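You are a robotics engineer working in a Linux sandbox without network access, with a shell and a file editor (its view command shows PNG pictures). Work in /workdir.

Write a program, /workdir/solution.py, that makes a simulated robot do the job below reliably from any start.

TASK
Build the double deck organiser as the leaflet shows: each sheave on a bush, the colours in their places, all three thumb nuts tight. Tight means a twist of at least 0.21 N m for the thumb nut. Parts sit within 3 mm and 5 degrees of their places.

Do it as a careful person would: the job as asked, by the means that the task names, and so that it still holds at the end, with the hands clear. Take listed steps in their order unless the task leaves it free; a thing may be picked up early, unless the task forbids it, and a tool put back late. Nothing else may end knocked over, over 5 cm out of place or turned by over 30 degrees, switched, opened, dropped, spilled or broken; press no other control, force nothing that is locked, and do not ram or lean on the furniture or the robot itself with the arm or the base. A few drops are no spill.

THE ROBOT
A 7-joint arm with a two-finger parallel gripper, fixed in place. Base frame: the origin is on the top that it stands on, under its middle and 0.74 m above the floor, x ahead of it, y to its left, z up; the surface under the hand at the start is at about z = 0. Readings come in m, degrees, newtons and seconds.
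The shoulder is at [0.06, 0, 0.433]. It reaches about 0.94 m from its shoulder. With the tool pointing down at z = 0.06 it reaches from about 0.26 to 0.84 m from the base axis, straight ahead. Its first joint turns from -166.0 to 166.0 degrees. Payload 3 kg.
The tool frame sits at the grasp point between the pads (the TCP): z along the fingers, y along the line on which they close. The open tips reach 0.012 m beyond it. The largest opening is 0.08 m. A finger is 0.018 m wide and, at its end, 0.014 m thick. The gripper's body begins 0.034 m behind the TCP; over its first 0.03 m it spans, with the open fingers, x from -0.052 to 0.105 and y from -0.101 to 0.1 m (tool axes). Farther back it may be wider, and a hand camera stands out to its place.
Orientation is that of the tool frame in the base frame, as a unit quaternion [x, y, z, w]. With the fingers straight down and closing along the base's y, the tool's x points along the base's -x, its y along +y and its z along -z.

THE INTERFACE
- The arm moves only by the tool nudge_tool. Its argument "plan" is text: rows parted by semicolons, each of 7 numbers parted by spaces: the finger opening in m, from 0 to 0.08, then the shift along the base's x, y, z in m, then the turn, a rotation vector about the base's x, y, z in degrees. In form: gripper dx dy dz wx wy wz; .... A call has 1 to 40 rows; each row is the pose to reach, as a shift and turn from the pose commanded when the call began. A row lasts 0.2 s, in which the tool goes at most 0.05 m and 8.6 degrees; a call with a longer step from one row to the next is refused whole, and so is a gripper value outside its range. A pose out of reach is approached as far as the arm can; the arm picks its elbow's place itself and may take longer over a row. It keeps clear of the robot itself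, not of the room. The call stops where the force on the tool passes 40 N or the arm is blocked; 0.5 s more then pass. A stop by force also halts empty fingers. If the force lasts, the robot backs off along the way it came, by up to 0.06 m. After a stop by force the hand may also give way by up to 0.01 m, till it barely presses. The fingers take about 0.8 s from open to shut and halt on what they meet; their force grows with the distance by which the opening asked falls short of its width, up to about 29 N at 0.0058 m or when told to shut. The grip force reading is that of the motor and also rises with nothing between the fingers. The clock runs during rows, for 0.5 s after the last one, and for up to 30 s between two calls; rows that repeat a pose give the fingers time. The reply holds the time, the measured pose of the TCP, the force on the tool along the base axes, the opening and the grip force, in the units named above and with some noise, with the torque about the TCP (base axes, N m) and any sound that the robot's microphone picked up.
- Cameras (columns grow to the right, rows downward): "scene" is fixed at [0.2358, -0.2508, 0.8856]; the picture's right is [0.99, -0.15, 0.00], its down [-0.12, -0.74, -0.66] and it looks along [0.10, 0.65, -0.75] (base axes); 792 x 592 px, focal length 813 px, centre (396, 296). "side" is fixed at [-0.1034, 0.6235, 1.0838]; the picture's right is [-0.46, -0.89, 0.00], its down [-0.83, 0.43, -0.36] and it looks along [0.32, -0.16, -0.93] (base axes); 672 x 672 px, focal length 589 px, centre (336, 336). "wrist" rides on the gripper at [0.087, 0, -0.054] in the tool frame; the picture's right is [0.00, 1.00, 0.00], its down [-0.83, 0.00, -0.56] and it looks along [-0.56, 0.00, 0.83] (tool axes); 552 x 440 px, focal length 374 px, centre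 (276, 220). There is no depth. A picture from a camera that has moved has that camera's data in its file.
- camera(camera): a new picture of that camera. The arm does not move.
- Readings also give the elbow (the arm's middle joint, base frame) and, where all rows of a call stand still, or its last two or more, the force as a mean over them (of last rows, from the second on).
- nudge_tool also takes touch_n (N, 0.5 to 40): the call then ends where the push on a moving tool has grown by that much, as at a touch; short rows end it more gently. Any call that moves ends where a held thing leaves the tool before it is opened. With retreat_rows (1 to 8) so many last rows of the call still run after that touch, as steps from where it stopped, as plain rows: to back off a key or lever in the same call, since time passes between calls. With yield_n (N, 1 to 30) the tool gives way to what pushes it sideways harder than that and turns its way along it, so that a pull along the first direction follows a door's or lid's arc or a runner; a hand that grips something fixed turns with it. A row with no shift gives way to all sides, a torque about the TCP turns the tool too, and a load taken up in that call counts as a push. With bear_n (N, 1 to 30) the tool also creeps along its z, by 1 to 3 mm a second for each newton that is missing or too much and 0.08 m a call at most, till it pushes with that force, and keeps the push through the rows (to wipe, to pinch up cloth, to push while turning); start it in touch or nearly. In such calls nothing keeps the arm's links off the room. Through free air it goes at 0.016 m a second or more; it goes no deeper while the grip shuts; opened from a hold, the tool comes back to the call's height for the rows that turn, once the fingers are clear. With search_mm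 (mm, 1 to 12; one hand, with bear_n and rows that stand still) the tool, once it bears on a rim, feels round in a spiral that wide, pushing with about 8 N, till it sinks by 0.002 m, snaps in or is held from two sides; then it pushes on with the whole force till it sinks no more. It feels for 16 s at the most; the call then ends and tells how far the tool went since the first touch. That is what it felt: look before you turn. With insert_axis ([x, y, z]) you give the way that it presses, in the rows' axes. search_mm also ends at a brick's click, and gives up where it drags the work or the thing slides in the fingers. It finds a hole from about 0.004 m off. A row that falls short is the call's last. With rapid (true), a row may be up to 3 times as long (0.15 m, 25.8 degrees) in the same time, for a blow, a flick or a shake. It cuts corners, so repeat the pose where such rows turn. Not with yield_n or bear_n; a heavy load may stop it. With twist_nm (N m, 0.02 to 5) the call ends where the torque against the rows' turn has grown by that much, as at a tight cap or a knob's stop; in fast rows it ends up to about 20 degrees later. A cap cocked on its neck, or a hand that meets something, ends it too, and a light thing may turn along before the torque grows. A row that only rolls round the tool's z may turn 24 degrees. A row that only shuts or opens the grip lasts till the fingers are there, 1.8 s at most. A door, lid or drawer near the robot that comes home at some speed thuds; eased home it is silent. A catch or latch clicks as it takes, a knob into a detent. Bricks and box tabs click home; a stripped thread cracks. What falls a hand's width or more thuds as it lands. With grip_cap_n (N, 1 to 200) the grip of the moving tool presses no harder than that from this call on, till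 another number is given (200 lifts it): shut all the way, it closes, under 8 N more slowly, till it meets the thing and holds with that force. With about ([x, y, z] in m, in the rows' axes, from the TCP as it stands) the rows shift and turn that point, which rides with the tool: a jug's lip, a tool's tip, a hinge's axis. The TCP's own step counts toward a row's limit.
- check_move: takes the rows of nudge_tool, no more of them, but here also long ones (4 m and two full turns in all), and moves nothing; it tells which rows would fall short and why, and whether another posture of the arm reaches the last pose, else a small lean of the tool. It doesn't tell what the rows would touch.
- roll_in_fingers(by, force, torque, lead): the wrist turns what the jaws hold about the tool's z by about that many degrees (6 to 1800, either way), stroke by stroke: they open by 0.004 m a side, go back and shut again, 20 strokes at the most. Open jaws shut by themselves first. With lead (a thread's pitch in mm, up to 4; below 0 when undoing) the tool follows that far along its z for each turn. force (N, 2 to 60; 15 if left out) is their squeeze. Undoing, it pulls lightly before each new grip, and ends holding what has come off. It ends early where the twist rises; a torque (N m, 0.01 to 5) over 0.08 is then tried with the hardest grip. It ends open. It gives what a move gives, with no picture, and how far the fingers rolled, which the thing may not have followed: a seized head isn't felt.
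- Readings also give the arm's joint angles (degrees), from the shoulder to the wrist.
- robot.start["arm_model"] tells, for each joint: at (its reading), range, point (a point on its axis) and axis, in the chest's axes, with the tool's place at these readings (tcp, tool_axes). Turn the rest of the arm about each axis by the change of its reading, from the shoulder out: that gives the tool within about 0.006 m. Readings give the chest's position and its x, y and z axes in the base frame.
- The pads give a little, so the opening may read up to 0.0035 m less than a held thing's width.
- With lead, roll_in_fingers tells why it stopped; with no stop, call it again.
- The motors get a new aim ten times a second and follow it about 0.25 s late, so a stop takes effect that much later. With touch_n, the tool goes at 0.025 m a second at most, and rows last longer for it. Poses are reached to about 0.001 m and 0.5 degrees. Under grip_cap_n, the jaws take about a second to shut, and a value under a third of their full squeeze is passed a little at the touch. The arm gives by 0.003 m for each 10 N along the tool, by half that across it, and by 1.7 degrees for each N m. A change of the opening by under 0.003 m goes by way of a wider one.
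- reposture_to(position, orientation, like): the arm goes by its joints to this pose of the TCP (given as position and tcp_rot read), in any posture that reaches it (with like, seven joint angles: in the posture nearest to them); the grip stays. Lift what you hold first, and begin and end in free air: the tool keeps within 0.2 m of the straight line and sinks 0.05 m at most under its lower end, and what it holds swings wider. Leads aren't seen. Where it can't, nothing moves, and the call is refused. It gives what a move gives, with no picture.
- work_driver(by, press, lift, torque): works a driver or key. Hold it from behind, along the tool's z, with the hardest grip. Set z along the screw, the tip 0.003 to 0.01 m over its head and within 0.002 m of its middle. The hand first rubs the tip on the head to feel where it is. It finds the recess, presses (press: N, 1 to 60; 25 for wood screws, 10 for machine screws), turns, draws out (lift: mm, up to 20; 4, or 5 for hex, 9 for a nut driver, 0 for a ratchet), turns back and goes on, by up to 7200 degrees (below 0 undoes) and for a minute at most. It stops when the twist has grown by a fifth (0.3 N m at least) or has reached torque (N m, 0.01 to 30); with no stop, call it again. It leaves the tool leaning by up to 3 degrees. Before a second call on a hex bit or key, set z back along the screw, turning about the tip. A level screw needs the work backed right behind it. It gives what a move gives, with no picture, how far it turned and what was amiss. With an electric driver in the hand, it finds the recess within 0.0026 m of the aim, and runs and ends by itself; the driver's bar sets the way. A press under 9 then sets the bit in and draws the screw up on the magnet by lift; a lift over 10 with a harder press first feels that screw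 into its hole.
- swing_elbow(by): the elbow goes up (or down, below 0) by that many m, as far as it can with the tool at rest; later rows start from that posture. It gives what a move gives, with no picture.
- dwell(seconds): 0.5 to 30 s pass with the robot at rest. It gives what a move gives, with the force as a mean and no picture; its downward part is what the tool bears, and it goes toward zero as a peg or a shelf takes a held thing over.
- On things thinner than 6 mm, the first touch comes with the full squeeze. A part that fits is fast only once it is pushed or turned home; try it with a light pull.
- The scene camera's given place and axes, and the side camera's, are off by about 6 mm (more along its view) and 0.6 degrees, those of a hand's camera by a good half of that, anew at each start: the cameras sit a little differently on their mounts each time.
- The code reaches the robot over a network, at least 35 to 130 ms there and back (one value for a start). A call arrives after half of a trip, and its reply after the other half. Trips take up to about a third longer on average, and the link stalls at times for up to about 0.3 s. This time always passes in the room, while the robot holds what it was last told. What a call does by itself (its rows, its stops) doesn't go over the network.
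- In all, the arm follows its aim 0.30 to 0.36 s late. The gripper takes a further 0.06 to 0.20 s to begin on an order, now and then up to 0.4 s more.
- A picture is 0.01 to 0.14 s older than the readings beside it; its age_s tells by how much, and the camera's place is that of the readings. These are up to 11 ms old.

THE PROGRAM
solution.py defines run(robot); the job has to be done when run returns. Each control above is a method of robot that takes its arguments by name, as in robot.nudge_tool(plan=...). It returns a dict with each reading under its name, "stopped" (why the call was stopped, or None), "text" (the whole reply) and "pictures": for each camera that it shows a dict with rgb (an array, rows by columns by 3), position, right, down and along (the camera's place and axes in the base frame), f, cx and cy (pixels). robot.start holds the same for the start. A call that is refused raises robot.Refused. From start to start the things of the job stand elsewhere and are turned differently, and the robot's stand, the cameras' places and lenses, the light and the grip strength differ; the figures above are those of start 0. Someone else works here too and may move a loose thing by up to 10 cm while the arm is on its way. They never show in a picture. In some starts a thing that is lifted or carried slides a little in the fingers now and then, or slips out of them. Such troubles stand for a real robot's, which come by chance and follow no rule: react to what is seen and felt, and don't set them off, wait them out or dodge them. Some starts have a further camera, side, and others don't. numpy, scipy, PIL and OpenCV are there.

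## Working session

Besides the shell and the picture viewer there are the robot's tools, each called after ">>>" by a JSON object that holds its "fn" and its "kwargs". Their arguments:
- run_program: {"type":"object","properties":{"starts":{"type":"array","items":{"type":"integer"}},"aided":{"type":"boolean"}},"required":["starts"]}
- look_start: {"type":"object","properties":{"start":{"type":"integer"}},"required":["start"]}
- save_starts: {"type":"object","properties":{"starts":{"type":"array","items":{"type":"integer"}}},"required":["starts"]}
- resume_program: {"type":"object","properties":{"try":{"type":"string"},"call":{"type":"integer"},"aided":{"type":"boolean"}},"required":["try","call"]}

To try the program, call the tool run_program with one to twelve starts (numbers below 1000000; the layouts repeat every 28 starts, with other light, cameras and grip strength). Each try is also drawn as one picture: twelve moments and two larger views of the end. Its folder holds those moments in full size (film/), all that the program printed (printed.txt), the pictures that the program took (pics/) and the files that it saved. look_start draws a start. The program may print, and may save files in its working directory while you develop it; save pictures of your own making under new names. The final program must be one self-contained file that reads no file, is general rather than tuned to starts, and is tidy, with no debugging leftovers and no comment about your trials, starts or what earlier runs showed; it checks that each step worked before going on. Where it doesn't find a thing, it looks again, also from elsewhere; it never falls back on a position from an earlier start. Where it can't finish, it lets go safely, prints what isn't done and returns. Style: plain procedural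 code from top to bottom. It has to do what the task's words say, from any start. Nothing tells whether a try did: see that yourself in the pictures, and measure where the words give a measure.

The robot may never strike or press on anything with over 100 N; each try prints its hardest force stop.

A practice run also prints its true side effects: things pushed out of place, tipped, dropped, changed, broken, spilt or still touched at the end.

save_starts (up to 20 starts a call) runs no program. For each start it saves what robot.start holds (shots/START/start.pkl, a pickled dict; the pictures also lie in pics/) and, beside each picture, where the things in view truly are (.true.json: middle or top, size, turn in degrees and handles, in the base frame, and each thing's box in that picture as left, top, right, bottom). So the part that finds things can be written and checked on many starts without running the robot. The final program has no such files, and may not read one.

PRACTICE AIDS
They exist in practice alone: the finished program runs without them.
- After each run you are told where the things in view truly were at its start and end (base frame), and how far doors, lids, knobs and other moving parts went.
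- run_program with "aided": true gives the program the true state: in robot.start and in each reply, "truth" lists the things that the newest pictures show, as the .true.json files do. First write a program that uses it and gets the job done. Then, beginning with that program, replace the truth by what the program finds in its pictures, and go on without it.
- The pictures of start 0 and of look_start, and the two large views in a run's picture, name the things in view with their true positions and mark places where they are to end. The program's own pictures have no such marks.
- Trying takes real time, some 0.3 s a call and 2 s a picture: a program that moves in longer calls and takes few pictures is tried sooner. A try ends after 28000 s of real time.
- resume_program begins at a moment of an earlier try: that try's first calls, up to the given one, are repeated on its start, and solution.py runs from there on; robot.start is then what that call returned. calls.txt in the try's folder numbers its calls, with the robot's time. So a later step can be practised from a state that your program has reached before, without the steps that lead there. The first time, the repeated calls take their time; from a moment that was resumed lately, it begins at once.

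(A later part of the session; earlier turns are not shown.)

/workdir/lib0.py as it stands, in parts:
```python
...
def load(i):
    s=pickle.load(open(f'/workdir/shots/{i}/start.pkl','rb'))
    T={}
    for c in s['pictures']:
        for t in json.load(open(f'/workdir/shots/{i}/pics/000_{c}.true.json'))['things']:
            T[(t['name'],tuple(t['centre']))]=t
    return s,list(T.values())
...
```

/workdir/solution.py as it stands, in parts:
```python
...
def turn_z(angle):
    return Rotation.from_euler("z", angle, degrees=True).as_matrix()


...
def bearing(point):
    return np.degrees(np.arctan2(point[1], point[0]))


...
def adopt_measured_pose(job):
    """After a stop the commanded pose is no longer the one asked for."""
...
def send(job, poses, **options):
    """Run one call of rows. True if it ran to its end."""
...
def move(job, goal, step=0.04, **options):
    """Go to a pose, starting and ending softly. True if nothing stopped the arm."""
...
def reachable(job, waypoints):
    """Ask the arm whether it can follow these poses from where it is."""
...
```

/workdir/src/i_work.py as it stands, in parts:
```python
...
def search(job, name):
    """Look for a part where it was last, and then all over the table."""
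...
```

View /workdir/v/m.png

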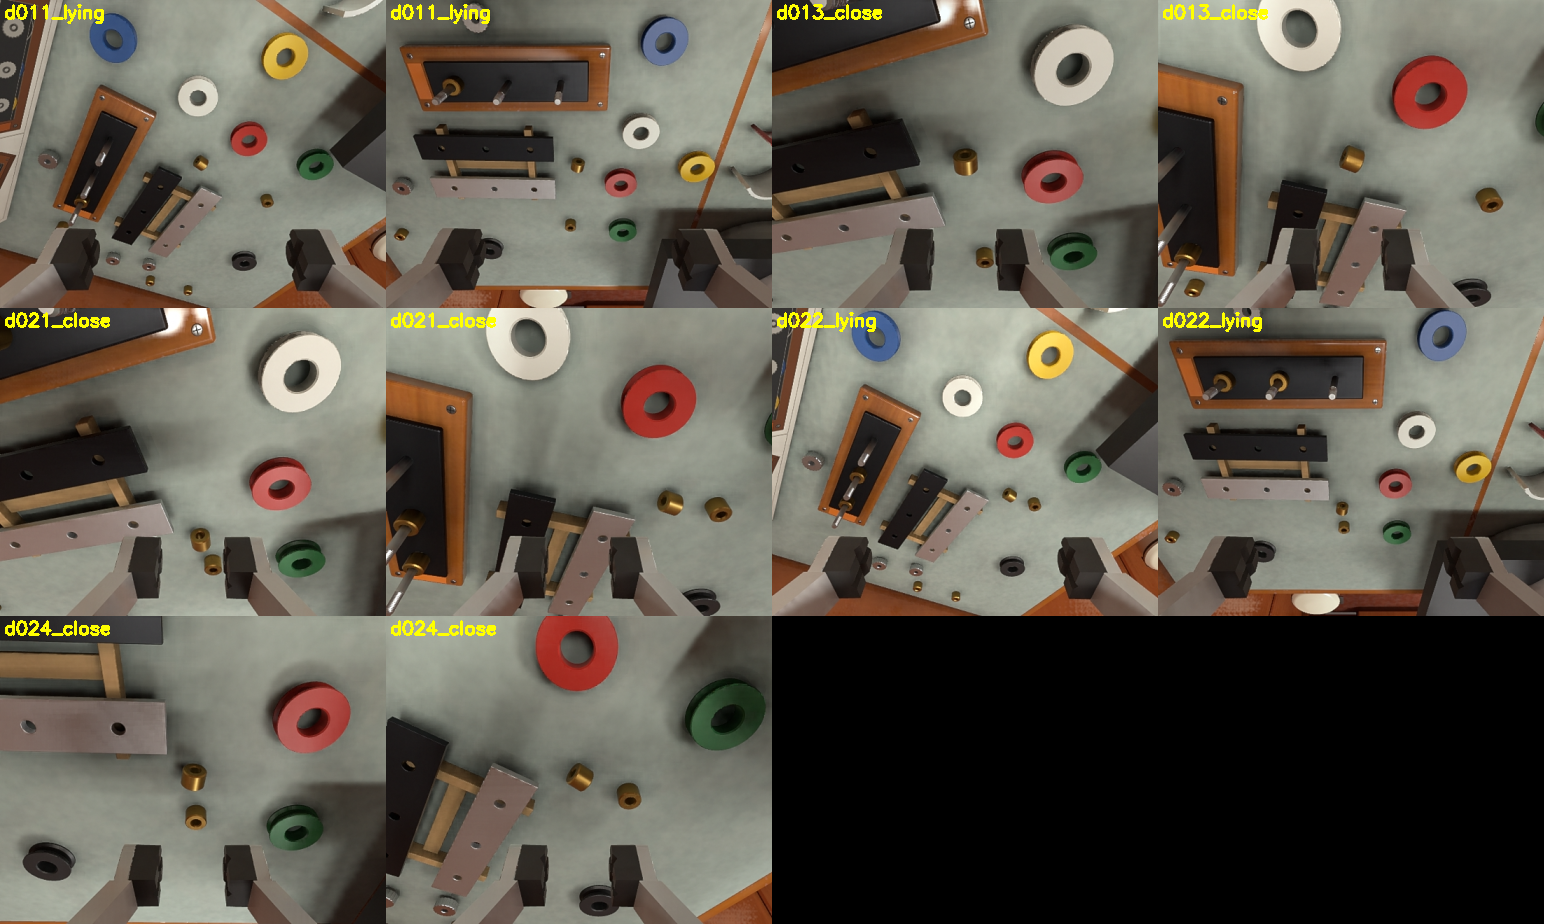

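```bash
cd /workdir; sed -n '507,560p' runs/017_start4/log.txt | cut -c1-200 | head -40; tail -3 runs/017_start4/log.txt | cut -c1-200; echo; sed -n '483,512p' runs/017_start7/log.txt | cut -c1-170;  sed -n '570,592p' runs/017_start7/log.txt | cut -c1-170; grep -n "40 N\|passed" runs/017_start1/log.txt | cut -c1-250
```

```text
  538 check would fall short: row 8 (row 8: the arm is stretched; short by 0.033 m and 0.0 degrees; no clear posture reaches the last pose from here)
  539 check would fall short: row 5 (row 5: the arm is stretched; short by 0.04 m and 0.0 degrees; no clear posture reaches the last pose from here)
  540 check would fall short: row 7 (row 7: the arm is stretched; short by 0.036 m and 0.0 degrees; no clear posture reaches the last pose from here)
  541 check would fall short: row 3, 4, 5 (row 3: the arm is stretched; short by 0.01 m and 0.0 degrees; no clear posture reaches the last pose from here)
  542 check would fall short: row 5, 6, 7 (row 5: the arm is stretched; short by 0.008 m and 0.0 degrees; no clear posture reaches the last pose from here)
  543 check would fall short: row 6, 7, 8 (row 6: the arm is stretched; short by 0.009 m and 0.0 degrees; no clear posture reaches the last pose from here)
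  544 check would fall short: row 8 (row 8: the arm is stretched; short by 0.033 m and 0.0 degrees; no clear posture reaches the last pose from here)
  545 check would fall short: row 5 (row 5: the arm is stretched; short by 0.04 m and 0.0 degrees; no clear posture reaches the last pose from here)
  546 check would fall short: row 7 (row 7: the arm is stretched; short by 0.036 m and 0.0 degrees; no clear posture reaches the last pose from here)
  547 check would fall short: row 3, 4, 5 (row 3: the arm is stretched; short by 0.01 m and 0.0 degrees; no clear posture reaches the last pose from here)
  548 check would fall short: row 5, 6, 7 (row 5: the arm is stretched; short by 0.008 m and 0.0 degrees; no clear posture reaches the last pose from here)
  549 check would fall short: row 6, 7, 8 (row 6: the arm is stretched; short by 0.009 m and 0.0 degrees; no clear posture reaches the last pose from here)
  550 check would fall short: row 8 (row 8: the arm is stretched; short by 0.033 m and 0.0 degrees; no clear posture reaches the last pose from here)
  551 check would fall short: row 5 (row 5: the arm is stretched; short by 0.04 m and 0.0 degrees; no clear posture reaches the last pose from here)
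  552 check would fall short: row 7 (row 7: the arm is stretched; short by 0.036 m and 0.0 degrees; no clear posture reaches the last pose from here)
  553 check would fall short: row 3, 4, 5 (row 3: the arm is stretched; short by 0.01 m and 0.0 degrees; no clear posture reaches the last pose from here)
  554 check would fall short: row 5, 6, 7 (row 5: the arm is stretched; short by 0.008 m and 0.0 degrees; no clear posture reaches the last pose from here)
  555 check would fall short: row 6, 7, 8 (row 6: the arm is stretched; short by 0.009 m and 0.0 degrees; no clear posture reaches the last pose from here)
  556 check would fall short: row 8 (row 8: the arm is stretched; short by 0.033 m and 0.0 degrees; no clear posture reaches the last pose from here)
  557 check would fall short: row 5 (row 5: the arm is stretched; short by 0.04 m and 0.0 degrees; no clear posture reaches the last pose from here)
  558 check would fall short: row 7 (row 7: the arm is stretched; short by 0.036 m and 0.0 degrees; no clear posture reaches the last pose from here)
  559 check would fall short: row 3, 4, 5 (row 3: the arm is stretched; short by 0.01 m and 0.0 degrees; no clear posture reaches the last pose from here)
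  560 check would fall short: row 5, 6, 7 (row 5: the arm is stretched; short by 0.008 m and 0.0 degrees; no clear posture reaches the last pose from here)
  561 check would fall short: row 6, 7, 8 (row 6: the arm is stretched; short by 0.009 m and 0.0 degrees; no clear posture reaches the last pose from here)
  562 check would fall short: row 8 (row 8: the arm is stretched; short by 0.033 m and 0.0 degrees; no clear posture reaches the last pose from here)
  563 check would fall short: row 5 (row 5: the arm is stretched; short by 0.04 m and 0.0 degrees; no clear posture reaches the last pose from here)
  564 check would fall short: row 7 (row 7: the arm is stretched; short by 0.036 m and 0.0 degrees; no clear posture reaches the last pose from here)
  565 check would fall short: row 3, 4, 5 (row 3: the arm is stretched; short by 0.01 m and 0.0 degrees; no clear posture reaches the last pose from here)
  566 check would fall short: row 5, 6, 7 (row 5: the arm is stretched; short by 0.008 m and 0.0 degrees; no clear posture reaches the last pose from here)
  567 check would fall short: row 6, 7, 8 (row 6: the arm is stretched; short by 0.009 m and 0.0 degrees; no clear posture reaches the last pose from here)
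  568 check would fall short: row 8 (row 8: the arm is stretched; short by 0.033 m and 0.0 degrees; no clear posture reaches the last pose from here)
  569 check would fall short: row 5 (row 5: the arm is stretched; short by 0.04 m and 0.0 degrees; no clear posture reaches the last pose from here)
  570 check would fall short: row 7 (row 7: the arm is stretched; short by 0.036 m and 0.0 degrees; no clear posture reaches the last pose from here)
  571 check would fall short: row 3, 4, 5 (row 3: the arm is stretched; short by 0.01 m and 0.0 degrees; no clear posture reaches the last pose from here)
  572 check would fall short: row 5, 6, 7 (row 5: the arm is stretched; short by 0.008 m and 0.0 degrees; no clear posture reaches the last pose from here)
  573 check would fall short: row 6, 7, 8 (row 6: the arm is stretched; short by 0.009 m and 0.0 degrees; no clear posture reaches the last pose from here)
  574 check would fall short: row 8 (row 8: the arm is stretched; short by 0.033 m and 0.0 degrees; no clear posture reaches the last pose from here)
  575 check would fall short: row 5 (row 5: the arm is stretched; short by 0.04 m and 0.0 degrees; no clear posture reaches the last pose from here)
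  576 check would fall short: row 7 (row 7: the arm is stretched; short by 0.036 m and 0.0 degrees; no clear posture reaches the last pose from here)
  577 check would fall short: row 3, 4, 5 (row 3: the arm is stretched; short by 0.01 m and 0.0 degrees; no clear posture reaches the last pose from here)
  596 check would fall short: row 5, 6, 7 (row 5: the arm is stretched; short by 0.008 m and 0.0 degrees; no clear posture reaches the last pose from here)
  597 check would fall short: row 6, 7, 8 (row 6: the arm is stretched; short by 0.009 m and 0.0 degrees; no clear posture reaches the last pose from here)
  598 nudge 7  t1313/1425 [0.3751, 0.4256, 0.2009] F[-0.7, -0.5, -0.4] o0.0138 j7 -25 el 0.70  

#114 feel name=nut excess=0.1 force=[0.2, -0.7, -0.1] touched=True
  532 nudge 3  t1398/1440 [0.0358, -0.5667, 0.1204] F[-0.1, -0.6, 0.2] o0.0136 j7 -57 el 0.64  
  534 nudge 17  t1403/1442 [0.34, -0.59, 0.1214] F[-0.4, -0.2, -0.1] o0.0136 j7 -27 el 0.60  
  535 nudge 2  t1404/1443 [0.3395, -0.5894, 0.1002] F[0.2, 0.2, 0.3] o0.0136 j7 -27 el 0.59  
  536 nudge 1  t1406/1444 [0.3396, -0.5894, 0.1001] F[0.7, -0.3, -0.1] o0.0395 j7 -27 el 0.59  
#115 close shift=[-0. -0.  0.] score=0.59
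  539 nudge 2  t1408/1447 [0.3396, -0.5902, 0.0997] F[0.7, -0.6, -0.1] o0.0395 j7 -28 el 0.58  
#116 grip name=nut cost=1.3 aside=0.0 pose=[  0.3395  -0.5904   0.015  -45.       0.    ]
  540 nudge 5 {'touch_n': 6.0} t1411/1449 [0.3391, -0.5907, 0.0347] F[-0.9, 0.4, 0.5] o0.0395 j7 -28 el 0.54  
  541 nudge 6 {'touch_n': 4.0} t1413/1449 [0.3391, -0.5904, 0.0147] F[-0.6, 0.8, -0.6] o0.0395 j7 -28 el 0.52  
  542 nudge 1  t1414/1450 [0.3392, -0.5904, 0.0146] F[-0.3, 0.5, 0.4] o0.0271 j7 -28 el 0.52  
#117 inhand shift=[-0.42  0.16  0.  ] score=0.61
  544 nudge 7  t1416/1453 [0.3386, -0.5897, 0.1006] F[-0.4, 0.6, 0.8] o0.0001 j7 -28 el 0.59  
  545 nudge 1  t1418/1454 [0.3385, -0.5898, 0.1007] F[0.5, 0.5, 0.7] o0.08 j7 -28 el 0.59  
  547 nudge 9  t1421/1455 [0.3409, -0.5897, 0.2663] F[0.3, 0.3, -0.8] o0.08 j7 -25 el 0.67  
  548 nudge 7  t1423/1456 [0.2459, -0.4964, 0.266] F[-0.5, 0.5, 0.3] o0.08 j7 -28 el 0.73  
  551 nudge 2  t1424/1458 [0.2461, -0.4966, 0.2667] F[0.3, 0.1, 0.7] o0.08 j7 -28 el 0.73  
  552 nudge 12  t1428/1460 [0.3742, -0.4628, 0.2669] F[0.1, -1.0, -0.1] o0.08 j7 44 el 0.71  
  555 nudge 12  t1431/1463 [0.302, -0.5489, 0.2671] F[-0.1, -0.3, 0.1] o0.08 j7 -26 el 0.70  
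  556 nudge 12  t1434/1465 [0.2119, -0.6248, 0.2672] F[0.4, 0.3, 0.5] o0.08 j7 -93 el 0.67  
#118 searched name=nut missing=False
  559 nudge 7  t1438/1469 [0.2453, -0.7069, 0.2672] F[1.4, 0.2, 0.2] o0.08 j7 -59 el 0.61  
  560 nudge 9  t1440/1470 [0.2464, -0.7063, 0.0996] F[0.1, 0.5, 0.9] o0.08 j7 -60 el 0.52  
  561 nudge 1  t1442/1471 [0.2464, -0.7063, 0.0992] F[0.4, 0.4, 1.2] o0.0398 j7 -60 el 0.52  
#119 close shift=None score=None
  563 nudge 1  t1444/1474 [0.2464, -0.7063, 0.0992] F[0.4, -0.4, -0.2] o0.0797 j7 -60 el 0.52  
  565 nudge 9  t1446/1476 [0.2463, -0.707, 0.2658] F[0.7, 0.1, 0.1] o0.0797 j7 -59 el 0.61  
  566 nudge 7  t1449/1477 [0.1196, -0.671, 0.2668] F[0.8, 0.0, 0.0] o0.0797 j7 -75 el 0.66  
  569 nudge 12  t1452/1479 [0.2122, -0.5788, 0.2671] F[-0.4, -1.4, 0.1] o0.0797 j7 -8 el 0.70  
  572 nudge 3  t1454/1482 [0.2113, -0.5798, 0.326] F[-0.6, 0.8, 0.3] o0.0797 j7 -6 el 0.71  
#128 searched name=nut missing=False
  656 nudge 16  t1594/1601 [0.0359, -0.5655, 0.327] F[-0.1, -0.8, 1.4] o0.0797 j7 19 el 0.72  
  657 nudge 11  t1597/1602 [0.0352, -0.5657, 0.3276] F[0.2, -0.3, 0.3] o0.0797 j7 -30 el 0.73  
  658 nudge 13  t1600/1605 [0.2455, -0.705, 0.3263] F[-0.1, -0.2, -0.6] o0.0797 j7 -15 el 0.62  
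  659 nudge 12  t1603/1607 [0.2465, -0.7068, 0.1006] F[0.0, 0.6, 0.6] o0.0797 j7 -18 el 0.51  
  660 nudge 1  t1605/1608 [0.2465, -0.7068, 0.1003] F[0.6, -0.1, -0.1] o0.0395 j7 -18 el 0.51  
#129 close shift=[ 0.2 -0.2  0. ] score=0.55
  663 nudge 2  t1606/1611 [0.2465, -0.7068, 0.1003] F[-0.2, -0.1, 0.2] o0.0395 j7 -18 el 0.51  
  664 nudge 2  t1608/1612 [0.2464, -0.7061, 0.1002] F[0.0, -0.2, 0.0] o0.0395 j7 -18 el 0.51  
#130 grip name=nut cost=1.3 aside=0.0 pose=[  0.2465  -0.706    0.015  -70.       0.    ]
  665 nudge 5 {'touch_n': 6.0} t1611/1614 [0.2458, -0.7047, 0.0349] F[-0.4, 0.2, 0.5] o0.0395 j7 -18 el 0.47  
  666 nudge 6 {'touch_n': 4.0} t1613/1616 [0.2468, -0.7067, 0.0143] F[0.1, -1.3, 0.1] o0.0395 j7 -17 el 0.45  
  667 nudge 1  t1614/1617 [0.2468, -0.7067, 0.0143] F[0.4, -0.7, -0.5] o0.027 j7 -17 el 0.45  
#131 inhand shift=[-0.42  0.05  0.  ] score=0.49
  669 nudge 7  t1616/1621 [0.2465, -0.706, 0.1006] F[0.0, 1.1, -0.2] o0.0001 j7 -18 el 0.51  
  670 nudge 1  t1618/1622 [0.2464, -0.7059, 0.1005] F[0.2, 0.5, 0.0] o0.0801 j7 -18 el 0.51  
  672 nudge 9  t1621/1628 [0.2463, -0.7062, 0.2666] F[0.7, -0.1, -0.2] o0.0801 j7 -16 el 0.60  
  673 nudge 7  t1623/1629 [0.2133, -0.5781, 0.2657] F[-0.4, -0.5, -0.1] o0.0801 j7 -12 el 0.69  
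  676 nudge 2  t1624/1632 [0.2126, -0.5784, 0.2665] F[0.3, -0.4, 0.1] o0.0801 j7 -12 el 0.69  
  677 nudge 12  t1628/1633 [0.1184, -0.6723, 0.2672] F[0.5, -0.1, 0.5] o0.0801 j7 -79 el 0.65  
  680 nudge 22  t1633/1669 [0.2467, -0.6819, 0.2669] F[-0.5, -0.6, -0.2] o0.0801 j7 -145 el 0.66  
  681 nudge 2  t1634/1670 [0.2467, -0.6821, 0.2306] F[0.3, 0.2, 0.2] o0.0801 j7 -143 el 0.64  
#132 searched name=nut missing=False
372:  448 nudge 1  t767/802 [0.3077, 0.4427, 0.0283] F[0.9, 0.5, 0.6] o0.0252 j7 -170 el 0.56 stopped in row 1: the force on the tool passed its limit at 40 N (the readings are from after the stop); the commanded pose is now the measured one 
```

```bash
cd /workdir; cat > t8.py <<'E'
import sys,re,glob,pickle,numpy as np
np.set_printoptions(suppress=True,precision=3)
for d in sorted(glob.glob(f'runs/{sys.argv[1]}_start*')):
    L=open(d+'/log.txt').read().split('\n')
    held=None
    for i,l in enumerate(L):
        m=re.match(r'#(\d+) grip name=(.*) cost',l)
        if m: held=(m.group(2),i); was=False; n0=int(m.group(1))
        if l.startswith('#') and ' feel ' in l: held=None
        m=re.search(r'nudge (\d+).* t(\d+)/\d+ (\[.*?\]) F.* o(-?[\d.]+) ',l)
        if m and held:
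            o=float(m.group(4)); w={'bush':.019,'nut':.027}.get(held[0],.039 if 'plate' in held[0] else .049)
            if abs(o-w)<0.002: was=True
            elif was and o<w-0.003:
                pos=np.array(eval(m.group(3)))
                nxt=[int(re.match(r'#(\d+)',x).group(1)) for x in L[i:] if re.match(r'#\d+ (searched|close)',x)]
                out=''
                if nxt:
                    f=glob.glob(f'{d}/d{nxt[0]:03d}_*')[0]; T=pickle.load(open(f,'rb'))['truth']
                    f0=sorted(x for x in glob.glob(f'{d}/d*_close.pkl') if int(x.split('/d')[-1][:3])<n0)[-1]; T0=pickle.load(open(f0,'rb'))['truth']
                    c=[t for t in T if held[0] in t['name']]
                    if c:
                        c2=[t for t in c if not any(np.linalg.norm(np.subtract(t['centre'],u['centre']))<0.002 for u in T0 if u['name']==t['name'])] or c
                        t=min(c2,key=lambda t:np.linalg.norm(np.array(t['centre'][:2])-pos[:2]))
                        out=f"-> {t['centre']} tilt {t['tilt']} dist {np.linalg.norm(np.array(t['centre'][:2])-pos[:2]):.3f}"
                print(d[5:],held[0],'rows',m.group(1),pos,'left' if 'left the' in l else '',re.findall(r'row \d+',l),out)
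                held=None
E
python3 t8.py 017; python3 t8.py 016; python3 t8.py 015; python3 t8.py 014; sed -n '362,380p' runs/017_start1/log.txt | cut -c1-170; cat runs/017_start4/log.txt | grep -v check | sed -n '395,425p' | cut -c1-150
```

```text
017_start0 bush rows 7 [0.434 0.438 0.099]  [] -> [0.436, 0.438, 0.008] tilt 0 dist 0.002
017_start0 bush rows 19 [0.407 0.46  0.115] left ['row 11'] -> [0.433, 0.448, 0.008] tilt 0 dist 0.029
017_start0 bush rows 2 [0.376 0.487 0.067]  [] -> [0.375, 0.487, 0.03] tilt 0 dist 0.001
017_start0 bush rows 2 [0.375 0.424 0.068]  [] -> [0.375, 0.425, 0.03] tilt 0 dist 0.001
017_start0 bush rows 2 [0.375 0.363 0.067]  [] -> [0.375, 0.364, 0.03] tilt 0 dist 0.001
017_start0 red sheave rows 2 [0.375 0.487 0.066]  [] -> [0.376, 0.487, 0.029] tilt 0 dist 0.001
017_start0 white sheave rows 2 [0.376 0.425 0.067]  [] -> [0.376, 0.425, 0.029] tilt 0 dist 0.000
017_start0 green sheave rows 2 [0.375 0.363 0.067]  [] -> [0.375, 0.363, 0.029] tilt 0 dist 0.000
017_start0 middle plate rows 7 [0.19  0.499 0.107] left ['row 7'] -> [0.191, 0.5, 0.017] tilt 0 dist 0.001
017_start0 middle plate rows 2 [0.375 0.425 0.072]  [] -> [0.375, 0.425, 0.04] tilt 0 dist 0.000
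017_start0 bush rows 7 [0.334 0.688 0.1  ]  [] -> [0.364, 0.685, 0.008] tilt 180 dist 0.030
017_start0 bush rows 2 [0.375 0.487 0.088]  [] -> [0.375, 0.487, 0.051] tilt 180 dist 0.000
017_start0 bush rows 7 [0.205 0.664 0.1  ] left ['row 7'] -> [0.205, 0.663, 0.008] tilt 0 dist 0.001
017_start0 bush rows 2 [0.375 0.425 0.089]  [] -> [0.375, 0.425, 0.051] tilt 0 dist 0.000
017_start0 bush rows 2 [0.375 0.363 0.088]  [] -> [0.375, 0.363, 0.051] tilt 0 dist 0.000
017_start0 yellow sheave rows 2 [0.374 0.488 0.087]  [] -> [0.376, 0.488, 0.05] tilt 0 dist 0.002
017_start0 blue sheave rows 2 [0.376 0.425 0.086]  [] -> [0.376, 0.425, 0.05] tilt 0 dist 0.001
017_start0 black sheave rows 7 [0.139 0.304 0.101] left ['row 7'] -> [0.139, 0.304, 0.007] tilt 0 dist 0.000
017_start0 black sheave rows 2 [0.376 0.363 0.086]  [] -> [0.376, 0.363, 0.05] tilt 0 dist 0.000
017_start0 cover plate rows 2 [0.376 0.425 0.094]  [] -> [0.375, 0.425, 0.061] tilt 0 dist 0.001
017_start0 nut rows 6 [0.375 0.487 0.109]  [] -> [0.375, 0.487, 0.071] tilt 0 dist 0.000
017_start0 nut rows 7 [0.376 0.424 0.109]  [] -> [0.375, 0.425, 0.071] tilt 0 dist 0.001
017_start0 nut rows 19 [0.375 0.363 0.109]  [] 
017_start1 bush rows 2 [0.375 0.487 0.067]  [] -> [0.375, 0.488, 0.03] tilt 0 dist 0.001
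017_start1 bush rows 2 [0.375 0.424 0.067]  [] -> [0.375, 0.425, 0.03] tilt 0 dist 0.001
017_start1 bush rows 16 [0.351 0.389 0.117] left ['row 15'] -> [0.296, 0.437, 0.008] tilt 180 dist 0.073
017_start1 bush rows 2 [0.375 0.364 0.067]  [] -> [0.375, 0.363, 0.03] tilt 0 dist 0.001
017_start1 red sheave rows 2 [0.375 0.486 0.066]  [] -> [0.375, 0.488, 0.029] tilt 0 dist 0.002
017_start1 white sheave rows 2 [0.375 0.425 0.066]  [] -> [0.376, 0.424, 0.029] tilt 0 dist 0.001
017_start1 green sheave rows 2 [0.376 0.363 0.067]  [] -> [0.375, 0.363, 0.029] tilt 0 dist 0.001
017_start1 middle plate rows 2 [0.375 0.426 0.074]  [] -> [0.375, 0.425, 0.04] tilt 0 dist 0.001
017_start1 bush rows 2 [0.374 0.487 0.088]  [] -> [0.375, 0.487, 0.051] tilt 0 dist 0.001
017_start1 bush rows 2 [0.376 0.424 0.088]  [] -> [0.375, 0.425, 0.051] tilt 0 dist 0.001
017_start1 bush rows 22 [0.301 0.523 0.113] left ['row 7'] -> [0.291, 0.544, 0.008] tilt 180 dist 0.024
017_start1 bush rows 2 [0.377 0.363 0.086]  [] -> [0.375, 0.363, 0.051] tilt 180 dist 0.002
017_start1 yellow sheave rows 2 [0.374 0.488 0.087]  [] -> [0.375, 0.487, 0.05] tilt 0 dist 0.001
017_start1 blue sheave rows 2 [0.375 0.425 0.087]  [] -> [0.376, 0.425, 0.05] tilt 0 dist 0.001
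017_start1 black sheave rows 2 [0.376 0.363 0.087]  [] -> [0.376, 0.363, 0.05] tilt 0 dist 0.000
017_start1 cover plate rows 2 [0.376 0.425 0.093]  [] -> [0.375, 0.426, 0.061] tilt 0 dist 0.001
017_start1 nut rows 13 [0.375 0.487 0.109]  [] -> [0.395, 0.644, 0.008] tilt 0 dist 0.158
017_start1 nut rows 7 [0.396 0.644 0.1  ] left ['row 7'] -> [0.394, 0.642, 0.008] tilt 0 dist 0.003
017_start1 nut rows 14 [0.376 0.424 0.11 ]  [] -> [0.375, 0.425, 0.071] tilt 0 dist 0.001
017_start1 nut rows 13 [0.375 0.363 0.108]  [] 
017_start2 bush rows 2 [0.61  0.079 0.068]  [] -> [0.61, 0.079, 0.03] tilt 0 dist 0.001
017_start2 bush rows 2 [0.566 0.036 0.067]  [] -> [0.566, 0.035, 0.03] tilt 0 dist 0.001
017_start2 bush rows 2 [ 0.522 -0.009  0.067]  [] -> [0.522, -0.008, 0.03] tilt 0 dist 0.001
017_start2 red sheave rows 2 [0.61  0.079 0.066]  [] -> [0.611, 0.079, 0.029] tilt 0 dist 0.001
017_start2 white sheave rows 2 [0.565 0.035 0.066]  [] -> [0.566, 0.036, 0.029] tilt 0 dist 0.001
017_start2 green sheave rows 2 [ 0.522 -0.009  0.066]  [] -> [0.521, -0.009, 0.029] tilt 0 dist 0.001
017_start2 middle plate rows 2 [0.566 0.035 0.073]  [] -> [0.566, 0.035, 0.04] tilt 0 dist 0.000
017_start2 bush rows 2 [0.61  0.08  0.088]  [] -> [0.61, 0.079, 0.051] tilt 0 dist 0.001
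017_start2 bush rows 2 [0.566 0.035 0.088]  [] -> [0.566, 0.035, 0.051] tilt 0 dist 0.001
017_start2 bush rows 2 [ 0.522 -0.009  0.088]  [] -> [0.522, -0.008, 0.051] tilt 0 dist 0.001
017_start2 yellow sheave rows 2 [0.61  0.079 0.087]  [] -> [0.61, 0.079, 0.05] tilt 0 dist 0.000
017_start2 blue sheave rows 2 [0.566 0.035 0.087]  [] -> [0.567, 0.035, 0.05] tilt 0 dist 0.001
017_start3 bush rows 2 [0.61  0.079 0.067]  [] -> [0.61, 0.079, 0.03] tilt 0 dist 0.000
017_start3 bush rows 2 [0.566 0.035 0.067]  [] -> [0.566, 0.035, 0.03] tilt 0 dist 0.000
017_start3 bush rows 2 [ 0.523 -0.009  0.067]  [] -> [0.522, -0.009, 0.03] tilt 0 dist 0.001
017_start3 red sheave rows 2 [0.609 0.078 0.066]  [] -> [0.609, 0.08, 0.029] tilt 0 dist 0.002
017_start3 white sheave rows 2 [0.566 0.036 0.066]  [] -> [0.566, 0.035, 0.029] tilt 0 dist 0.001
017_start3 green sheave rows 2 [ 0.522 -0.007  0.066]  [] -> [0.523, -0.008, 0.029] tilt 0 dist 0.001
017_start3 middle plate rows 2 [0.566 0.035 0.073]  [] -> [0.566, 0.035, 0.04] tilt 0 dist 0.000
017_start3 bush rows 2 [0.61  0.08  0.084]  [] -> [0.61, 0.079, 0.051] tilt 0 dist 0.001
017_start3 bush rows 2 [0.566 0.035 0.089]  [] -> [0.566, 0.035, 0.051] tilt 0 dist 0.000
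017_start3 bush rows 2 [ 0.522 -0.009  0.087]  [] -> [0.522, -0.009, 0.051] tilt 0 dist 0.000
017_start3 yellow sheave rows 2 [0.61  0.078 0.086]  [] -> [0.61, 0.08, 0.05] tilt 0 dist 0.002
017_start3 blue sheave rows 2 [0.565 0.036 0.086]  [] -> [0.567, 0.035, 0.05] tilt 0 dist 0.002
017_start4 bush rows 2 [0.376 0.487 0.067]  [] -> [0.375, 0.487, 0.03] tilt 0 dist 0.001
017_start4 bush rows 2 [0.375 0.426 0.067]  [] -> [0.375, 0.425, 0.03] tilt 0 dist 0.001
017_start4 bush rows 2 [0.376 0.364 0.067]  [] -> [0.375, 0.363, 0.03] tilt 0 dist 0.002
017_start4 red sheave rows 2 [0.375 0.489 0.066]  [] -> [0.375, 0.486, 0.029] tilt 0 dist 0.003
017_start4 white sheave rows 2 [0.376 0.426 0.067]  [] -> [0.375, 0.425, 0.029] tilt 0 dist 0.001
017_start4 green sheave rows 2 [0.376 0.363 0.066]  [] -> [0.375, 0.363, 0.029] tilt 0 dist 0.001
017_start4 middle plate rows 2 [0.375 0.426 0.071]  [] -> [0.375, 0.425, 0.04] tilt 0 dist 0.001
017_start4 bush rows 2 [0.375 0.487 0.087]  [] -> [0.375, 0.487, 0.051] tilt 0 dist 0.000
017_start4 bush rows 2 [0.374 0.426 0.088]  [] -> [0.375, 0.426, 0.051] tilt 0 dist 0.001
017_start4 bush rows 2 [0.375 0.364 0.087]  [] -> [0.375, 0.363, 0.051] tilt 0 dist 0.001
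017_start4 yellow sheave rows 2 [0.374 0.487 0.087]  [] -> [0.375, 0.488, 0.05] tilt 0 dist 0.001
017_start4 blue sheave rows 2 [0.375 0.426 0.087]  [] -> [0.375, 0.426, 0.05] tilt 0 dist 0.000
017_start4 black sheave rows 2 [0.374 0.364 0.087]  [] -> [0.376, 0.363, 0.05] tilt 0 dist 0.002
017_start4 cover plate rows 3 [0.376 0.427 0.094]  [] -> [0.375, 0.425, 0.061] tilt 0 dist 0.002
017_start4 nut rows 2 [0.277 0.594 0.114]  [] -> [0.277, 0.595, 0.008] tilt 0 dist 0.001
017_start4 nut rows 12 [0.376 0.488 0.109]  [] -> [0.375, 0.487, 0.071] tilt 0 dist 0.001
017_start4 nut rows 4 [0.375 0.426 0.108]  [] 
017_start5 bush rows 2 [0.374 0.437 0.067]  [] -> [0.375, 0.437, 0.03] tilt 0 dist 0.001
017_start5 bush rows 2 [0.374 0.375 0.067]  [] -> [0.375, 0.375, 0.03] tilt 0 dist 0.001
017_start5 bush rows 2 [0.374 0.313 0.067]  [] -> [0.375, 0.313, 0.03] tilt 0 dist 0.001
017_start5 red sheave rows 2 [0.374 0.438 0.065]  [] -> [0.375, 0.438, 0.029] tilt 0 dist 0.001
017_start5 white sheave rows 2 [0.374 0.375 0.066]  [] -> [0.375, 0.376, 0.029] tilt 0 dist 0.001
017_start5 green sheave rows 2 [0.374 0.313 0.066]  [] -> [0.375, 0.314, 0.029] tilt 0 dist 0.001
017_start5 middle plate rows 2 [0.375 0.375 0.072]  [] -> [0.374, 0.375, 0.04] tilt 0 dist 0.001
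017_start5 bush rows 2 [0.375 0.437 0.088]  [] -> [0.375, 0.437, 0.051] tilt 0 dist 0.000
017_start5 bush rows 2 [0.375 0.375 0.087]  [] -> [0.375, 0.375, 0.051] tilt 0 dist 0.000
017_start5 bush rows 2 [0.375 0.313 0.088]  [] -> [0.375, 0.313, 0.051] tilt 0 dist 0.000
017_start5 yellow sheave rows 2 [0.374 0.437 0.087]  [] -> [0.375, 0.438, 0.05] tilt 0 dist 0.001
017_start5 blue sheave rows 2 [0.374 0.375 0.086]  [] -> [0.375, 0.376, 0.05] tilt 0 dist 0.001
017_start5 black sheave rows 2 [0.374 0.313 0.086]  [] -> [0.375, 0.314, 0.05] tilt 0 dist 0.001
017_start5 cover plate rows 2 [0.374 0.375 0.094]  [] -> [0.374, 0.375, 0.061] tilt 0 dist 0.000
017_start5 nut rows 5 [0.374 0.437 0.109]  [] -> [0.375, 0.437, 0.071] tilt 0 dist 0.001
017_start5 nut rows 12 [0.375 0.375 0.109]  [] -> [0.375, 0.375, 0.071] tilt 0 dist 0.000
017_start5 nut rows 15 [0.374 0.313 0.109]  [] 
017_start6 bush rows 2 [0.374 0.486 0.067]  [] -> [0.375, 0.488, 0.03] tilt 0 dist 0.002
017_start6 bush rows 7 [0.259 0.34  0.098] left ['row 7'] -> [0.244, 0.344, 0.01] tilt 90 dist 0.015
017_start6 bush rows 2 [0.375 0.425 0.067]  [] -> [0.375, 0.425, 0.03] tilt 0 dist 0.000
017_start6 bush rows 7 [0.153 0.36  0.103]  [] -> [0.324, 0.389, 0.01] tilt 90 dist 0.173
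017_start6 bush rows 2 [0.375 0.363 0.067]  [] -> [0.375, 0.363, 0.03] tilt 0 dist 0.000
017_start6 red sheave rows 7 [0.206 0.276 0.1  ] left ['row 7'] -> [0.205, 0.271, 0.007] tilt 0 dist 0.005
017_start6 red sheave rows 14 [0.374 0.487 0.114] left ['row 14'] -> [0.321, 0.447, 0.017] tilt 154 dist 0.066
017_start7 bush rows 2 [ 0.08  -0.61   0.067]  [] -> [0.079, -0.61, 0.03] tilt 0 dist 0.001
017_start7 bush rows 2 [ 0.035 -0.566  0.067]  [] -> [0.035, -0.566, 0.03] tilt 0 dist 0.001
017_start7 bush rows 2 [-0.009 -0.522  0.067]  [] -> [-0.008, -0.522, 0.03] tilt 0 dist 0.001
017_start7 red sheave rows 2 [ 0.079 -0.61   0.066]  [] -> [0.079, -0.61, 0.029] tilt 0 dist 0.000
017_start7 white sheave rows 2 [ 0.035 -0.566  0.065]  [] -> [0.035, -0.566, 0.029] tilt 0 dist 0.000
017_start7 green sheave rows 2 [-0.009 -0.521  0.066]  [] -> [-0.008, -0.521, 0.029] tilt 0 dist 0.001
017_start7 middle plate rows 2 [ 0.035 -0.566  0.072]  [] -> [0.035, -0.566, 0.04] tilt 0 dist 0.000
017_start7 bush rows 2 [ 0.079 -0.609  0.087]  [] -> [0.079, -0.609, 0.051] tilt 0 dist 0.000
017_start7 bush rows 2 [ 0.036 -0.565  0.088]  [] -> [0.036, -0.566, 0.051] tilt 0 dist 0.001
017_start7 bush rows 2 [-0.009 -0.522  0.087]  [] -> [-0.008, -0.522, 0.051] tilt 0 dist 0.001
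017_start7 yellow sheave rows 2 [ 0.079 -0.609  0.086]  [] -> [0.08, -0.61, 0.05] tilt 0 dist 0.001
017_start7 blue sheave rows 2 [ 0.036 -0.566  0.087]  [] -> [0.036, -0.566, 0.05] tilt 0 dist 0.000
017_start7 black sheave rows 2 [-0.009 -0.521  0.087]  [] -> [-0.008, -0.522, 0.05] tilt 0 dist 0.001
017_start7 cover plate rows 2 [ 0.035 -0.566  0.094]  [] -> [0.035, -0.566, 0.061] tilt 0 dist 0.001
017_start7 nut rows 13 [ 0.08 -0.61  0.11]  [] -> [0.34, -0.591, 0.008] tilt 0 dist 0.261
017_start7 nut rows 16 [ 0.035 -0.566  0.109]  [] -> [0.036, -0.566, 0.071] tilt 0 dist 0.001
017_start7 nut rows 7 [ 0.339 -0.59   0.101]  [] -> [0.247, -0.707, 0.008] tilt 180 dist 0.149
017_start7 nut rows 7 [ 0.246 -0.706  0.101]  [] -> [0.305, -0.677, 0.008] tilt 180 dist 0.065
016_start0 bush rows 2 [0.375 0.487 0.067]  [] -> [0.375, 0.488, 0.03] tilt 0 dist 0.001
016_start0 bush rows 2 [0.375 0.424 0.066]  [] -> [0.375, 0.425, 0.03] tilt 0 dist 0.001
016_start0 bush rows 2 [0.375 0.363 0.067]  [] -> [0.375, 0.363, 0.03] tilt 0 dist 0.001
016_start0 red sheave rows 2 [0.374 0.488 0.066]  [] -> [0.375, 0.488, 0.029] tilt 0 dist 0.001
016_start0 white sheave rows 2 [0.375 0.425 0.066]  [] -> [0.375, 0.426, 0.029] tilt 0 dist 0.001
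016_start0 green sheave rows 2 [0.376 0.363 0.066]  [] -> [0.375, 0.364, 0.029] tilt 0 dist 0.001
016_start0 middle plate rows 2 [0.375 0.424 0.073]  [] -> [0.375, 0.425, 0.04] tilt 0 dist 0.001
016_start0 bush rows 2 [0.376 0.487 0.088]  [] -> [0.375, 0.487, 0.051] tilt 0 dist 0.001
016_start0 bush rows 2 [0.374 0.426 0.088]  [] -> [0.375, 0.426, 0.051] tilt 0 dist 0.001
016_start0 bush rows 2 [0.375 0.363 0.088]  [] -> [0.375, 0.363, 0.051] tilt 0 dist 0.000
016_start0 yellow sheave rows 2 [0.375 0.486 0.087]  [] -> [0.375, 0.488, 0.05] tilt 0 dist 0.002
016_start0 blue sheave rows 2 [0.374 0.425 0.086]  [] -> [0.376, 0.426, 0.05] tilt 0 dist 0.002
016_start0 black sheave rows 2 [0.375 0.362 0.087]  [] -> [0.375, 0.364, 0.05] tilt 0 dist 0.002
016_start0 cover plate rows 2 [0.375 0.425 0.093]  [] -> [0.375, 0.425, 0.061] tilt 0 dist 0.001
016_start0 nut rows 2 [0.375 0.487 0.109]  [] 
016_start23 bush rows 2 [0.609 0.079 0.067]  [] -> [0.61, 0.079, 0.03] tilt 0 dist 0.001
016_start23 bush rows 2 [0.566 0.035 0.067]  [] -> [0.566, 0.035, 0.03] tilt 0 dist 0.000
016_start23 bush rows 2 [ 0.522 -0.009  0.068]  [] -> [0.522, -0.009, 0.03] tilt 0 dist 0.000
016_start23 red sheave rows 2 [0.61  0.079 0.066]  [] -> [0.61, 0.079, 0.029] tilt 0 dist 0.000
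016_start23 white sheave rows 2 [0.566 0.036 0.066]  [] -> [0.566, 0.036, 0.029] tilt 0 dist 0.000
016_start23 green sheave rows 2 [ 0.522 -0.009  0.065]  [] -> [0.523, -0.008, 0.029] tilt 0 dist 0.002
016_start23 middle plate rows 2 [0.566 0.035 0.072]  [] -> [0.566, 0.035, 0.04] tilt 0 dist 0.000
016_start23 bush rows 2 [0.61  0.079 0.088]  [] -> [0.61, 0.079, 0.051] tilt 0 dist 0.000
016_start23 bush rows 2 [0.567 0.035 0.089]  [] -> [0.566, 0.035, 0.051] tilt 0 dist 0.001
016_start23 bush rows 2 [ 0.522 -0.009  0.088]  [] -> [0.522, -0.008, 0.051] tilt 0 dist 0.001
016_start23 yellow sheave rows 2 [0.61  0.079 0.087]  [] -> [0.61, 0.079, 0.05] tilt 0 dist 0.000
016_start23 blue sheave rows 2 [0.566 0.036 0.087]  [] -> [0.566, 0.036, 0.05] tilt 0 dist 0.000
016_start23 black sheave rows 2 [ 0.523 -0.009  0.087]  [] -> [0.523, -0.008, 0.05] tilt 0 dist 0.001
016_start23 cover plate rows 2 [0.565 0.036 0.094]  [] 
016_start26 bush rows 2 [ 0.488 -0.374  0.068]  [] -> [0.487, -0.375, 0.03] tilt 0 dist 0.001
016_start26 bush rows 2 [ 0.425 -0.374  0.068]  [] -> [0.426, -0.375, 0.03] tilt 0 dist 0.001
016_start26 bush rows 2 [ 0.363 -0.373  0.067]  [] -> [0.363, -0.375, 0.03] tilt 0 dist 0.002
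016_start26 red sheave rows 2 [ 0.487 -0.375  0.066]  [] -> [0.487, -0.375, 0.029] tilt 0 dist 0.000
016_start26 white sheave rows 2 [ 0.425 -0.374  0.066]  [] -> [0.425, -0.374, 0.029] tilt 0 dist 0.000
016_start26 green sheave rows 2 [ 0.363 -0.374  0.067]  [] -> [0.363, -0.374, 0.029] tilt 0 dist 0.000
016_start26 middle plate rows 2 [ 0.425 -0.374  0.073]  [] -> [0.426, -0.374, 0.04] tilt 0 dist 0.001
016_start26 bush rows 2 [ 0.488 -0.374  0.088]  [] -> [0.487, -0.375, 0.051] tilt 0 dist 0.001
016_start26 bush rows 2 [ 0.425 -0.374  0.088]  [] 
016_start3 bush rows 2 [0.609 0.079 0.091]  [] -> [0.61, 0.079, 0.03] tilt 0 dist 0.001
016_start3 bush rows 2 [0.566 0.036 0.068]  [] -> [0.566, 0.035, 0.03] tilt 0 dist 0.001
016_start3 bush rows 2 [ 0.522 -0.009  0.067]  [] -> [0.522, -0.008, 0.03] tilt 0 dist 0.002
016_start3 red sheave rows 2 [0.609 0.078 0.067]  [] -> [0.61, 0.079, 0.029] tilt 0 dist 0.001
016_start3 white sheave rows 2 [0.565 0.035 0.066]  [] -> [0.566, 0.035, 0.029] tilt 0 dist 0.001
016_start3 green sheave rows 2 [ 0.523 -0.008  0.066]  [] -> [0.522, -0.009, 0.029] tilt 0 dist 0.001
016_start3 middle plate rows 2 [0.565 0.036 0.09 ]  [] 
015_start3 bush rows 2 [0.61  0.079 0.066]  [] -> [0.61, 0.079, 0.03] tilt 0 dist 0.000
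015_start3 bush rows 2 [0.566 0.035 0.068]  [] -> [0.566, 0.036, 0.03] tilt 0 dist 0.001
015_start3 bush rows 2 [ 0.521 -0.009  0.067]  [] -> [0.522, -0.008, 0.03] tilt 0 dist 0.001
015_start3 red sheave rows 2 [0.611 0.08  0.066]  [] -> [0.61, 0.08, 0.029] tilt 0 dist 0.001
015_start3 white sheave rows 2 [0.565 0.035 0.066]  [] -> [0.567, 0.035, 0.029] tilt 0 dist 0.002
015_start3 green sheave rows 2 [ 0.522 -0.009  0.066]  [] 
  438 nudge 19  t745/779 [0.3098, 0.4406, 0.1208] F[-0.6, -0.1, 0.0] o0.0137 j7 -162 el 0.64  
  439 nudge 2  t746/780 [0.308, 0.442, 0.1156] F[0.6, -0.1, -0.8] o0.0137 j7 -163 el 0.63  
  440 nudge 1  t748/780 [0.308, 0.442, 0.1156] F[-0.1, 0.9, -0.1] o0.0797 j7 -163 el 0.63  
#74 close shift=[-0.4  0.6  0. ] score=0.87
  443 nudge 2  t756/795 [0.3089, 0.4424, 0.1145] F[-0.3, 0.8, 0.4] o0.0797 j7 -163 el 0.63  
  444 nudge 2  t758/796 [0.3087, 0.4413, 0.1145] F[-0.5, 0.3, -0.5] o0.0797 j7 -163 el 0.63  
#75 grip name=bush cost=13.1 aside=0.0475 pose=[  0.3088   0.4422   0.0292 180.     -18.    ]
  445 nudge 5 {'touch_n': 6.0} t761/798 [0.3088, 0.4424, 0.0488] F[0.0, -0.3, -0.2] o0.0797 j7 -169 el 0.57  
  446 nudge 18 {'touch_n': 4.0} t765/800 [0.3087, 0.4419, 0.0291] F[0.4, -0.4, 0.8] o0.0797 j7 -170 el 0.56 stopped in row 17: TOUCH 
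  447 nudge 2 {'bear_n': 3.0} t766/801 [0.3081, 0.4424, 0.0288] F[1.2, -0.9, 4.9] o0.0798 j7 -170 el 0.56  
  448 nudge 1  t767/802 [0.3077, 0.4427, 0.0283] F[0.9, 0.5, 0.6] o0.0252 j7 -170 el 0.56 stopped in row 1: the force on the tool passed its limit at 40 N (the readings a
  449 nudge 7  t769/803 [0.308, 0.4442, 0.114] F[1.2, -0.3, 0.0] o0.0 j7 -166 el 0.62  
  451 nudge 2  t777/816 [0.3116, 0.482, 0.1137] F[0.2, 0.7, 1.0] o0.0 j7 -162 el 0.60  
  452 nudge 1  t779/817 [0.3116, 0.4819, 0.1137] F[-0.2, -0.2, -0.6] o0.0802 j7 -162 el 0.60  
#76 close shift=[ -3.8 -11.6   0. ] score=0.83
  455 nudge 2  t786/833 [0.3014, 0.4703, 0.1132] F[0.3, 0.2, 0.4] o0.0802 j7 -161 el 0.61  
  456 nudge 2  t787/833 [0.3013, 0.4703, 0.114] F[-0.7, -0.7, 0.1] o0.0802 j7 -161 el 0.61  
#77 grip name=bush cost=15.6 aside=0.0475 pose=[  0.3004   0.4706   0.0286 180.     -12.    ]
  457 nudge 5 {'touch_n': 6.0} t791/835 [0.3021, 0.47, 0.0485] F[0.0, 0.2, 0.3] o0.0802 j7 -165 el 0.57  
#94 feel name=cover plate excess=0.2 force=[0.4, 0.0, 0.7] touched=True
  426 nudge 4  t703/773 [0.3754, 0.4257, 0.1187] F[0.2, 0.4, 0.2] o0.0134 j7 -62 el 0.65  
  428 nudge 10  t706/775 [0.2766, 0.5961, 0.1179] F[0.0, -0.3, -0.2] o0.0134 j7 -40 el 0.59  
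  429 nudge 2  t707/776 [0.2767, 0.5949, 0.1006] F[1.0, -0.1, 1.0] o0.0134 j7 -40 el 0.58  
  430 nudge 1  t708/777 [0.2767, 0.5948, 0.1004] F[0.3, 0.1, 0.2] o0.0403 j7 -40 el 0.58  
#95 close shift=[-0.3 -0.6  0. ] score=0.71
  433 nudge 2  t710/780 [0.2762, 0.5936, 0.1016] F[-0.2, -0.9, -1.0] o0.0403 j7 -40 el 0.59  
  434 nudge 2  t712/781 [0.277, 0.5928, 0.1012] F[0.5, 0.0, -0.1] o0.0403 j7 -40 el 0.59  
#96 grip name=nut cost=1.3 aside=0.0 pose=[ 0.2769  0.5942  0.015  90.      0.    ]
  435 nudge 5 {'touch_n': 6.0} t715/783 [0.2781, 0.5952, 0.0355] F[0.9, -1.0, -0.4] o0.0403 j7 -42 el 0.54  
  436 nudge 7 {'touch_n': 4.0} t717/784 [0.2775, 0.5947, 0.0157] F[0.4, -0.8, 0.2] o0.0403 j7 -42 el 0.53  
  437 nudge 1  t718/785 [0.2775, 0.5946, 0.0156] F[-1.6, 0.2, 0.4] o0.0269 j7 -42 el 0.53  
#97 inhand shift=[-0.41 -0.    0.  ] score=0.71
  439 nudge 7  t721/788 [0.2768, 0.5942, 0.0999] F[-0.2, 0.6, -1.2] o0.0269 j7 -40 el 0.58  
  441 nudge 2  t722/790 [0.2771, 0.5943, 0.1137] F[0.0, -0.3, 0.8] o0.0021 j7 -40 el 0.59  heard=thud 
  442 nudge 8  t723/791 [0.2795, 0.5923, 0.1134] F[-0.2, -0.3, -0.7] o0.0 j7 -40 el 0.59 stopped in row 3: the held thing left the tool; the commanded
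  443 nudge 1  t724/792 [0.2788, 0.5928, 0.1133] F[0.0, -0.3, -0.2] o0.0799 j7 -40 el 0.59  
  445 nudge 8  t727/794 [0.2788, 0.5922, 0.2673] F[0.0, 0.5, -0.3] o0.0799 j7 -34 el 0.67  
  446 nudge 7  t729/795 [0.2785, 0.4619, 0.2666] F[-0.3, 0.7, 0.4] o0.0799 j7 -34 el 0.73  
  449 nudge 12  t733/798 [0.1659, 0.5269, 0.267] F[0.0, -0.5, -0.2] o0.0799 j7 36 el 0.72  
  452 nudge 8  t735/801 [0.3012, 0.6049, 0.2656] F[0.1, 1.0, 0.4] o0.0799 j7 19 el 0.59  
  453 nudge 2  t736/802 [0.3006, 0.6043, 0.2299] F[-0.1, 0.2, -0.4] o0.0799 j7 18 el 0.58  
#98 searched name=nut missing=False
  456 nudge 7  t740/807 [0.2763, 0.5951, 0.2308] F[0.3, 0.3, -1.1] o0.0799 j7 25 el 0.65  
  457 nudge 7  t742/808 [0.2794, 0.5945, 0.101] F[0.0, -0.5, -0.5] o0.0799 j7 19 el 0.57  
  458 nudge 1  t743/809 [0.2794, 0.5945, 0.1009] F[0.5, 0.0, 0.6] o0.0398 j7 19 el 0.57  
#99 close shift=[-0.8 -0.5  0. ] score=0.67
  461 nudge 2  t745/812 [0.277, 0.5944, 0.0998] F[-0.4, -0.2, 0.2] o0.0398 j7 19 el 0.57  
  462 nudge 2  t746/813 [0.2761, 0.5942, 0.0998] F[-0.7, 0.3, 0.1] o0.0398 j7 19 el 0.57  
#100 grip name=nut cost=1.3 aside=0.0 pose=[ 0.2765  0.5945  0.015  25.      0.    ]
  463 nudge 5 {'touch_n': 6.0} t750/814 [0.2763, 0.5944, 0.0356] F[0.7, 0.5, 0.4] o0.0398 j7 18 el 0.53  Traceback (most recent call last):
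  File "/workdir/t8.py", line 4, in <module>
    L=open(d+'/log.txt').read().split('\n')
      ~~~~^^^^^^^^^^^^^^
FileNotFoundError: [Errno 2] No such file or directory: 'runs/014_start1/log.txt'
```

```bash
cd /workdir; cp -r src src_v1; python3 - <<'E'
import json,glob
for s in (4,):
    seen={}
    for f in glob.glob(f'shots/{s}/pics/*.true.json'):
        d=json.load(open(f)); d=d if isinstance(d,list) else d.get('things',d)
        for t in d:
            if 'nut' in t['name']: seen[tuple(t['centre'])]=1
    print(s,list(seen))
E
cat > src/z_probe.py <<'E'


def run(robot):
    np.set_printoptions(suppress=True, precision=3)
    job = {"robot": robot, "reading": robot.start, "opening": 0.08, "mount": np.zeros(6), "held": None, "lost": None}
    adopt_measured_pose(job)
    out = open("log.txt", "w")
    def show(tag):
        r = job["reading"]
        print(tag, r["clock"], r["position"], np.round(job["pose"][3:]), r["joint angles"], "el", r["elbow"][2], (r["stopped"] or "")[:60], file=out, flush=True)
    def go(r, b, z, dy, tilt):
        pose = np.r_[turn_z(b) @ [r, 0, z], b + dy, tilt]
        ok = reachable(job, [pose]); move(job, pose); show(f"go {r} {b} {z} {dy} {tilt} {ok}")
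    def untwist():
        for _ in range(6):
            r = job["reading"]; q = np.array(r["joint angles"])
            if abs(q[2]) < 10: break
            step = np.clip(q[2], -25, 25)
            try:
                job["reading"] = robot.reposture_to(position=r["position"], orientation=r["tcp_rot"], like=list(q + step * np.array([1, 0, -1, 0, 0, 0, 0])))
            except robot.Refused as e:
                print("refused", e, file=out); break
            adopt_measured_pose(job); show("  untw")
        print(job["reading"]["text"], file=out)
    show("start")
    b = bearing(job["pose"]); b = np.clip(b, -70, 70)
    go(0.45, b, 0.3, 0, 0)
    go(0.38, b, 0.25, 150, 0)
    go(0.38, b, 0.2, 100, 40)
    go(0.38, b, 0.2, -80, -25)
    go(0.33, b, 0.2, -95, 0)
    untwist()
    go(0.38, b, 0.2, 170, 0)
    go(0.30, b - 30, 0.2, 170, -25)
    go(0.30, b + 10, 0.2, -90, 25)
    go(0.55, b, 0.25, -90, 0)
    untwist()
    go(0.55, b, 0.25, 0, 0)
    for t in (0.02, 0.03, 0.05, 0.08):
        send(job, job["pose"] - np.arange(1, 41)[:, None] * [0, 0, 0, 0.3, 0], twist_nm=t); show(f"twist {t}")
    print([robot.dwell(seconds=2)["ft_torque"] for _ in range(6)], file=out)
    print(robot.start["arm_model"], file=out)
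E
cat src/[a-y]_*.py src/z_probe.py > solution.py
```

```text
4 [(0.252, 0.671, 0.008), (0.277, 0.595, 0.008)]
```

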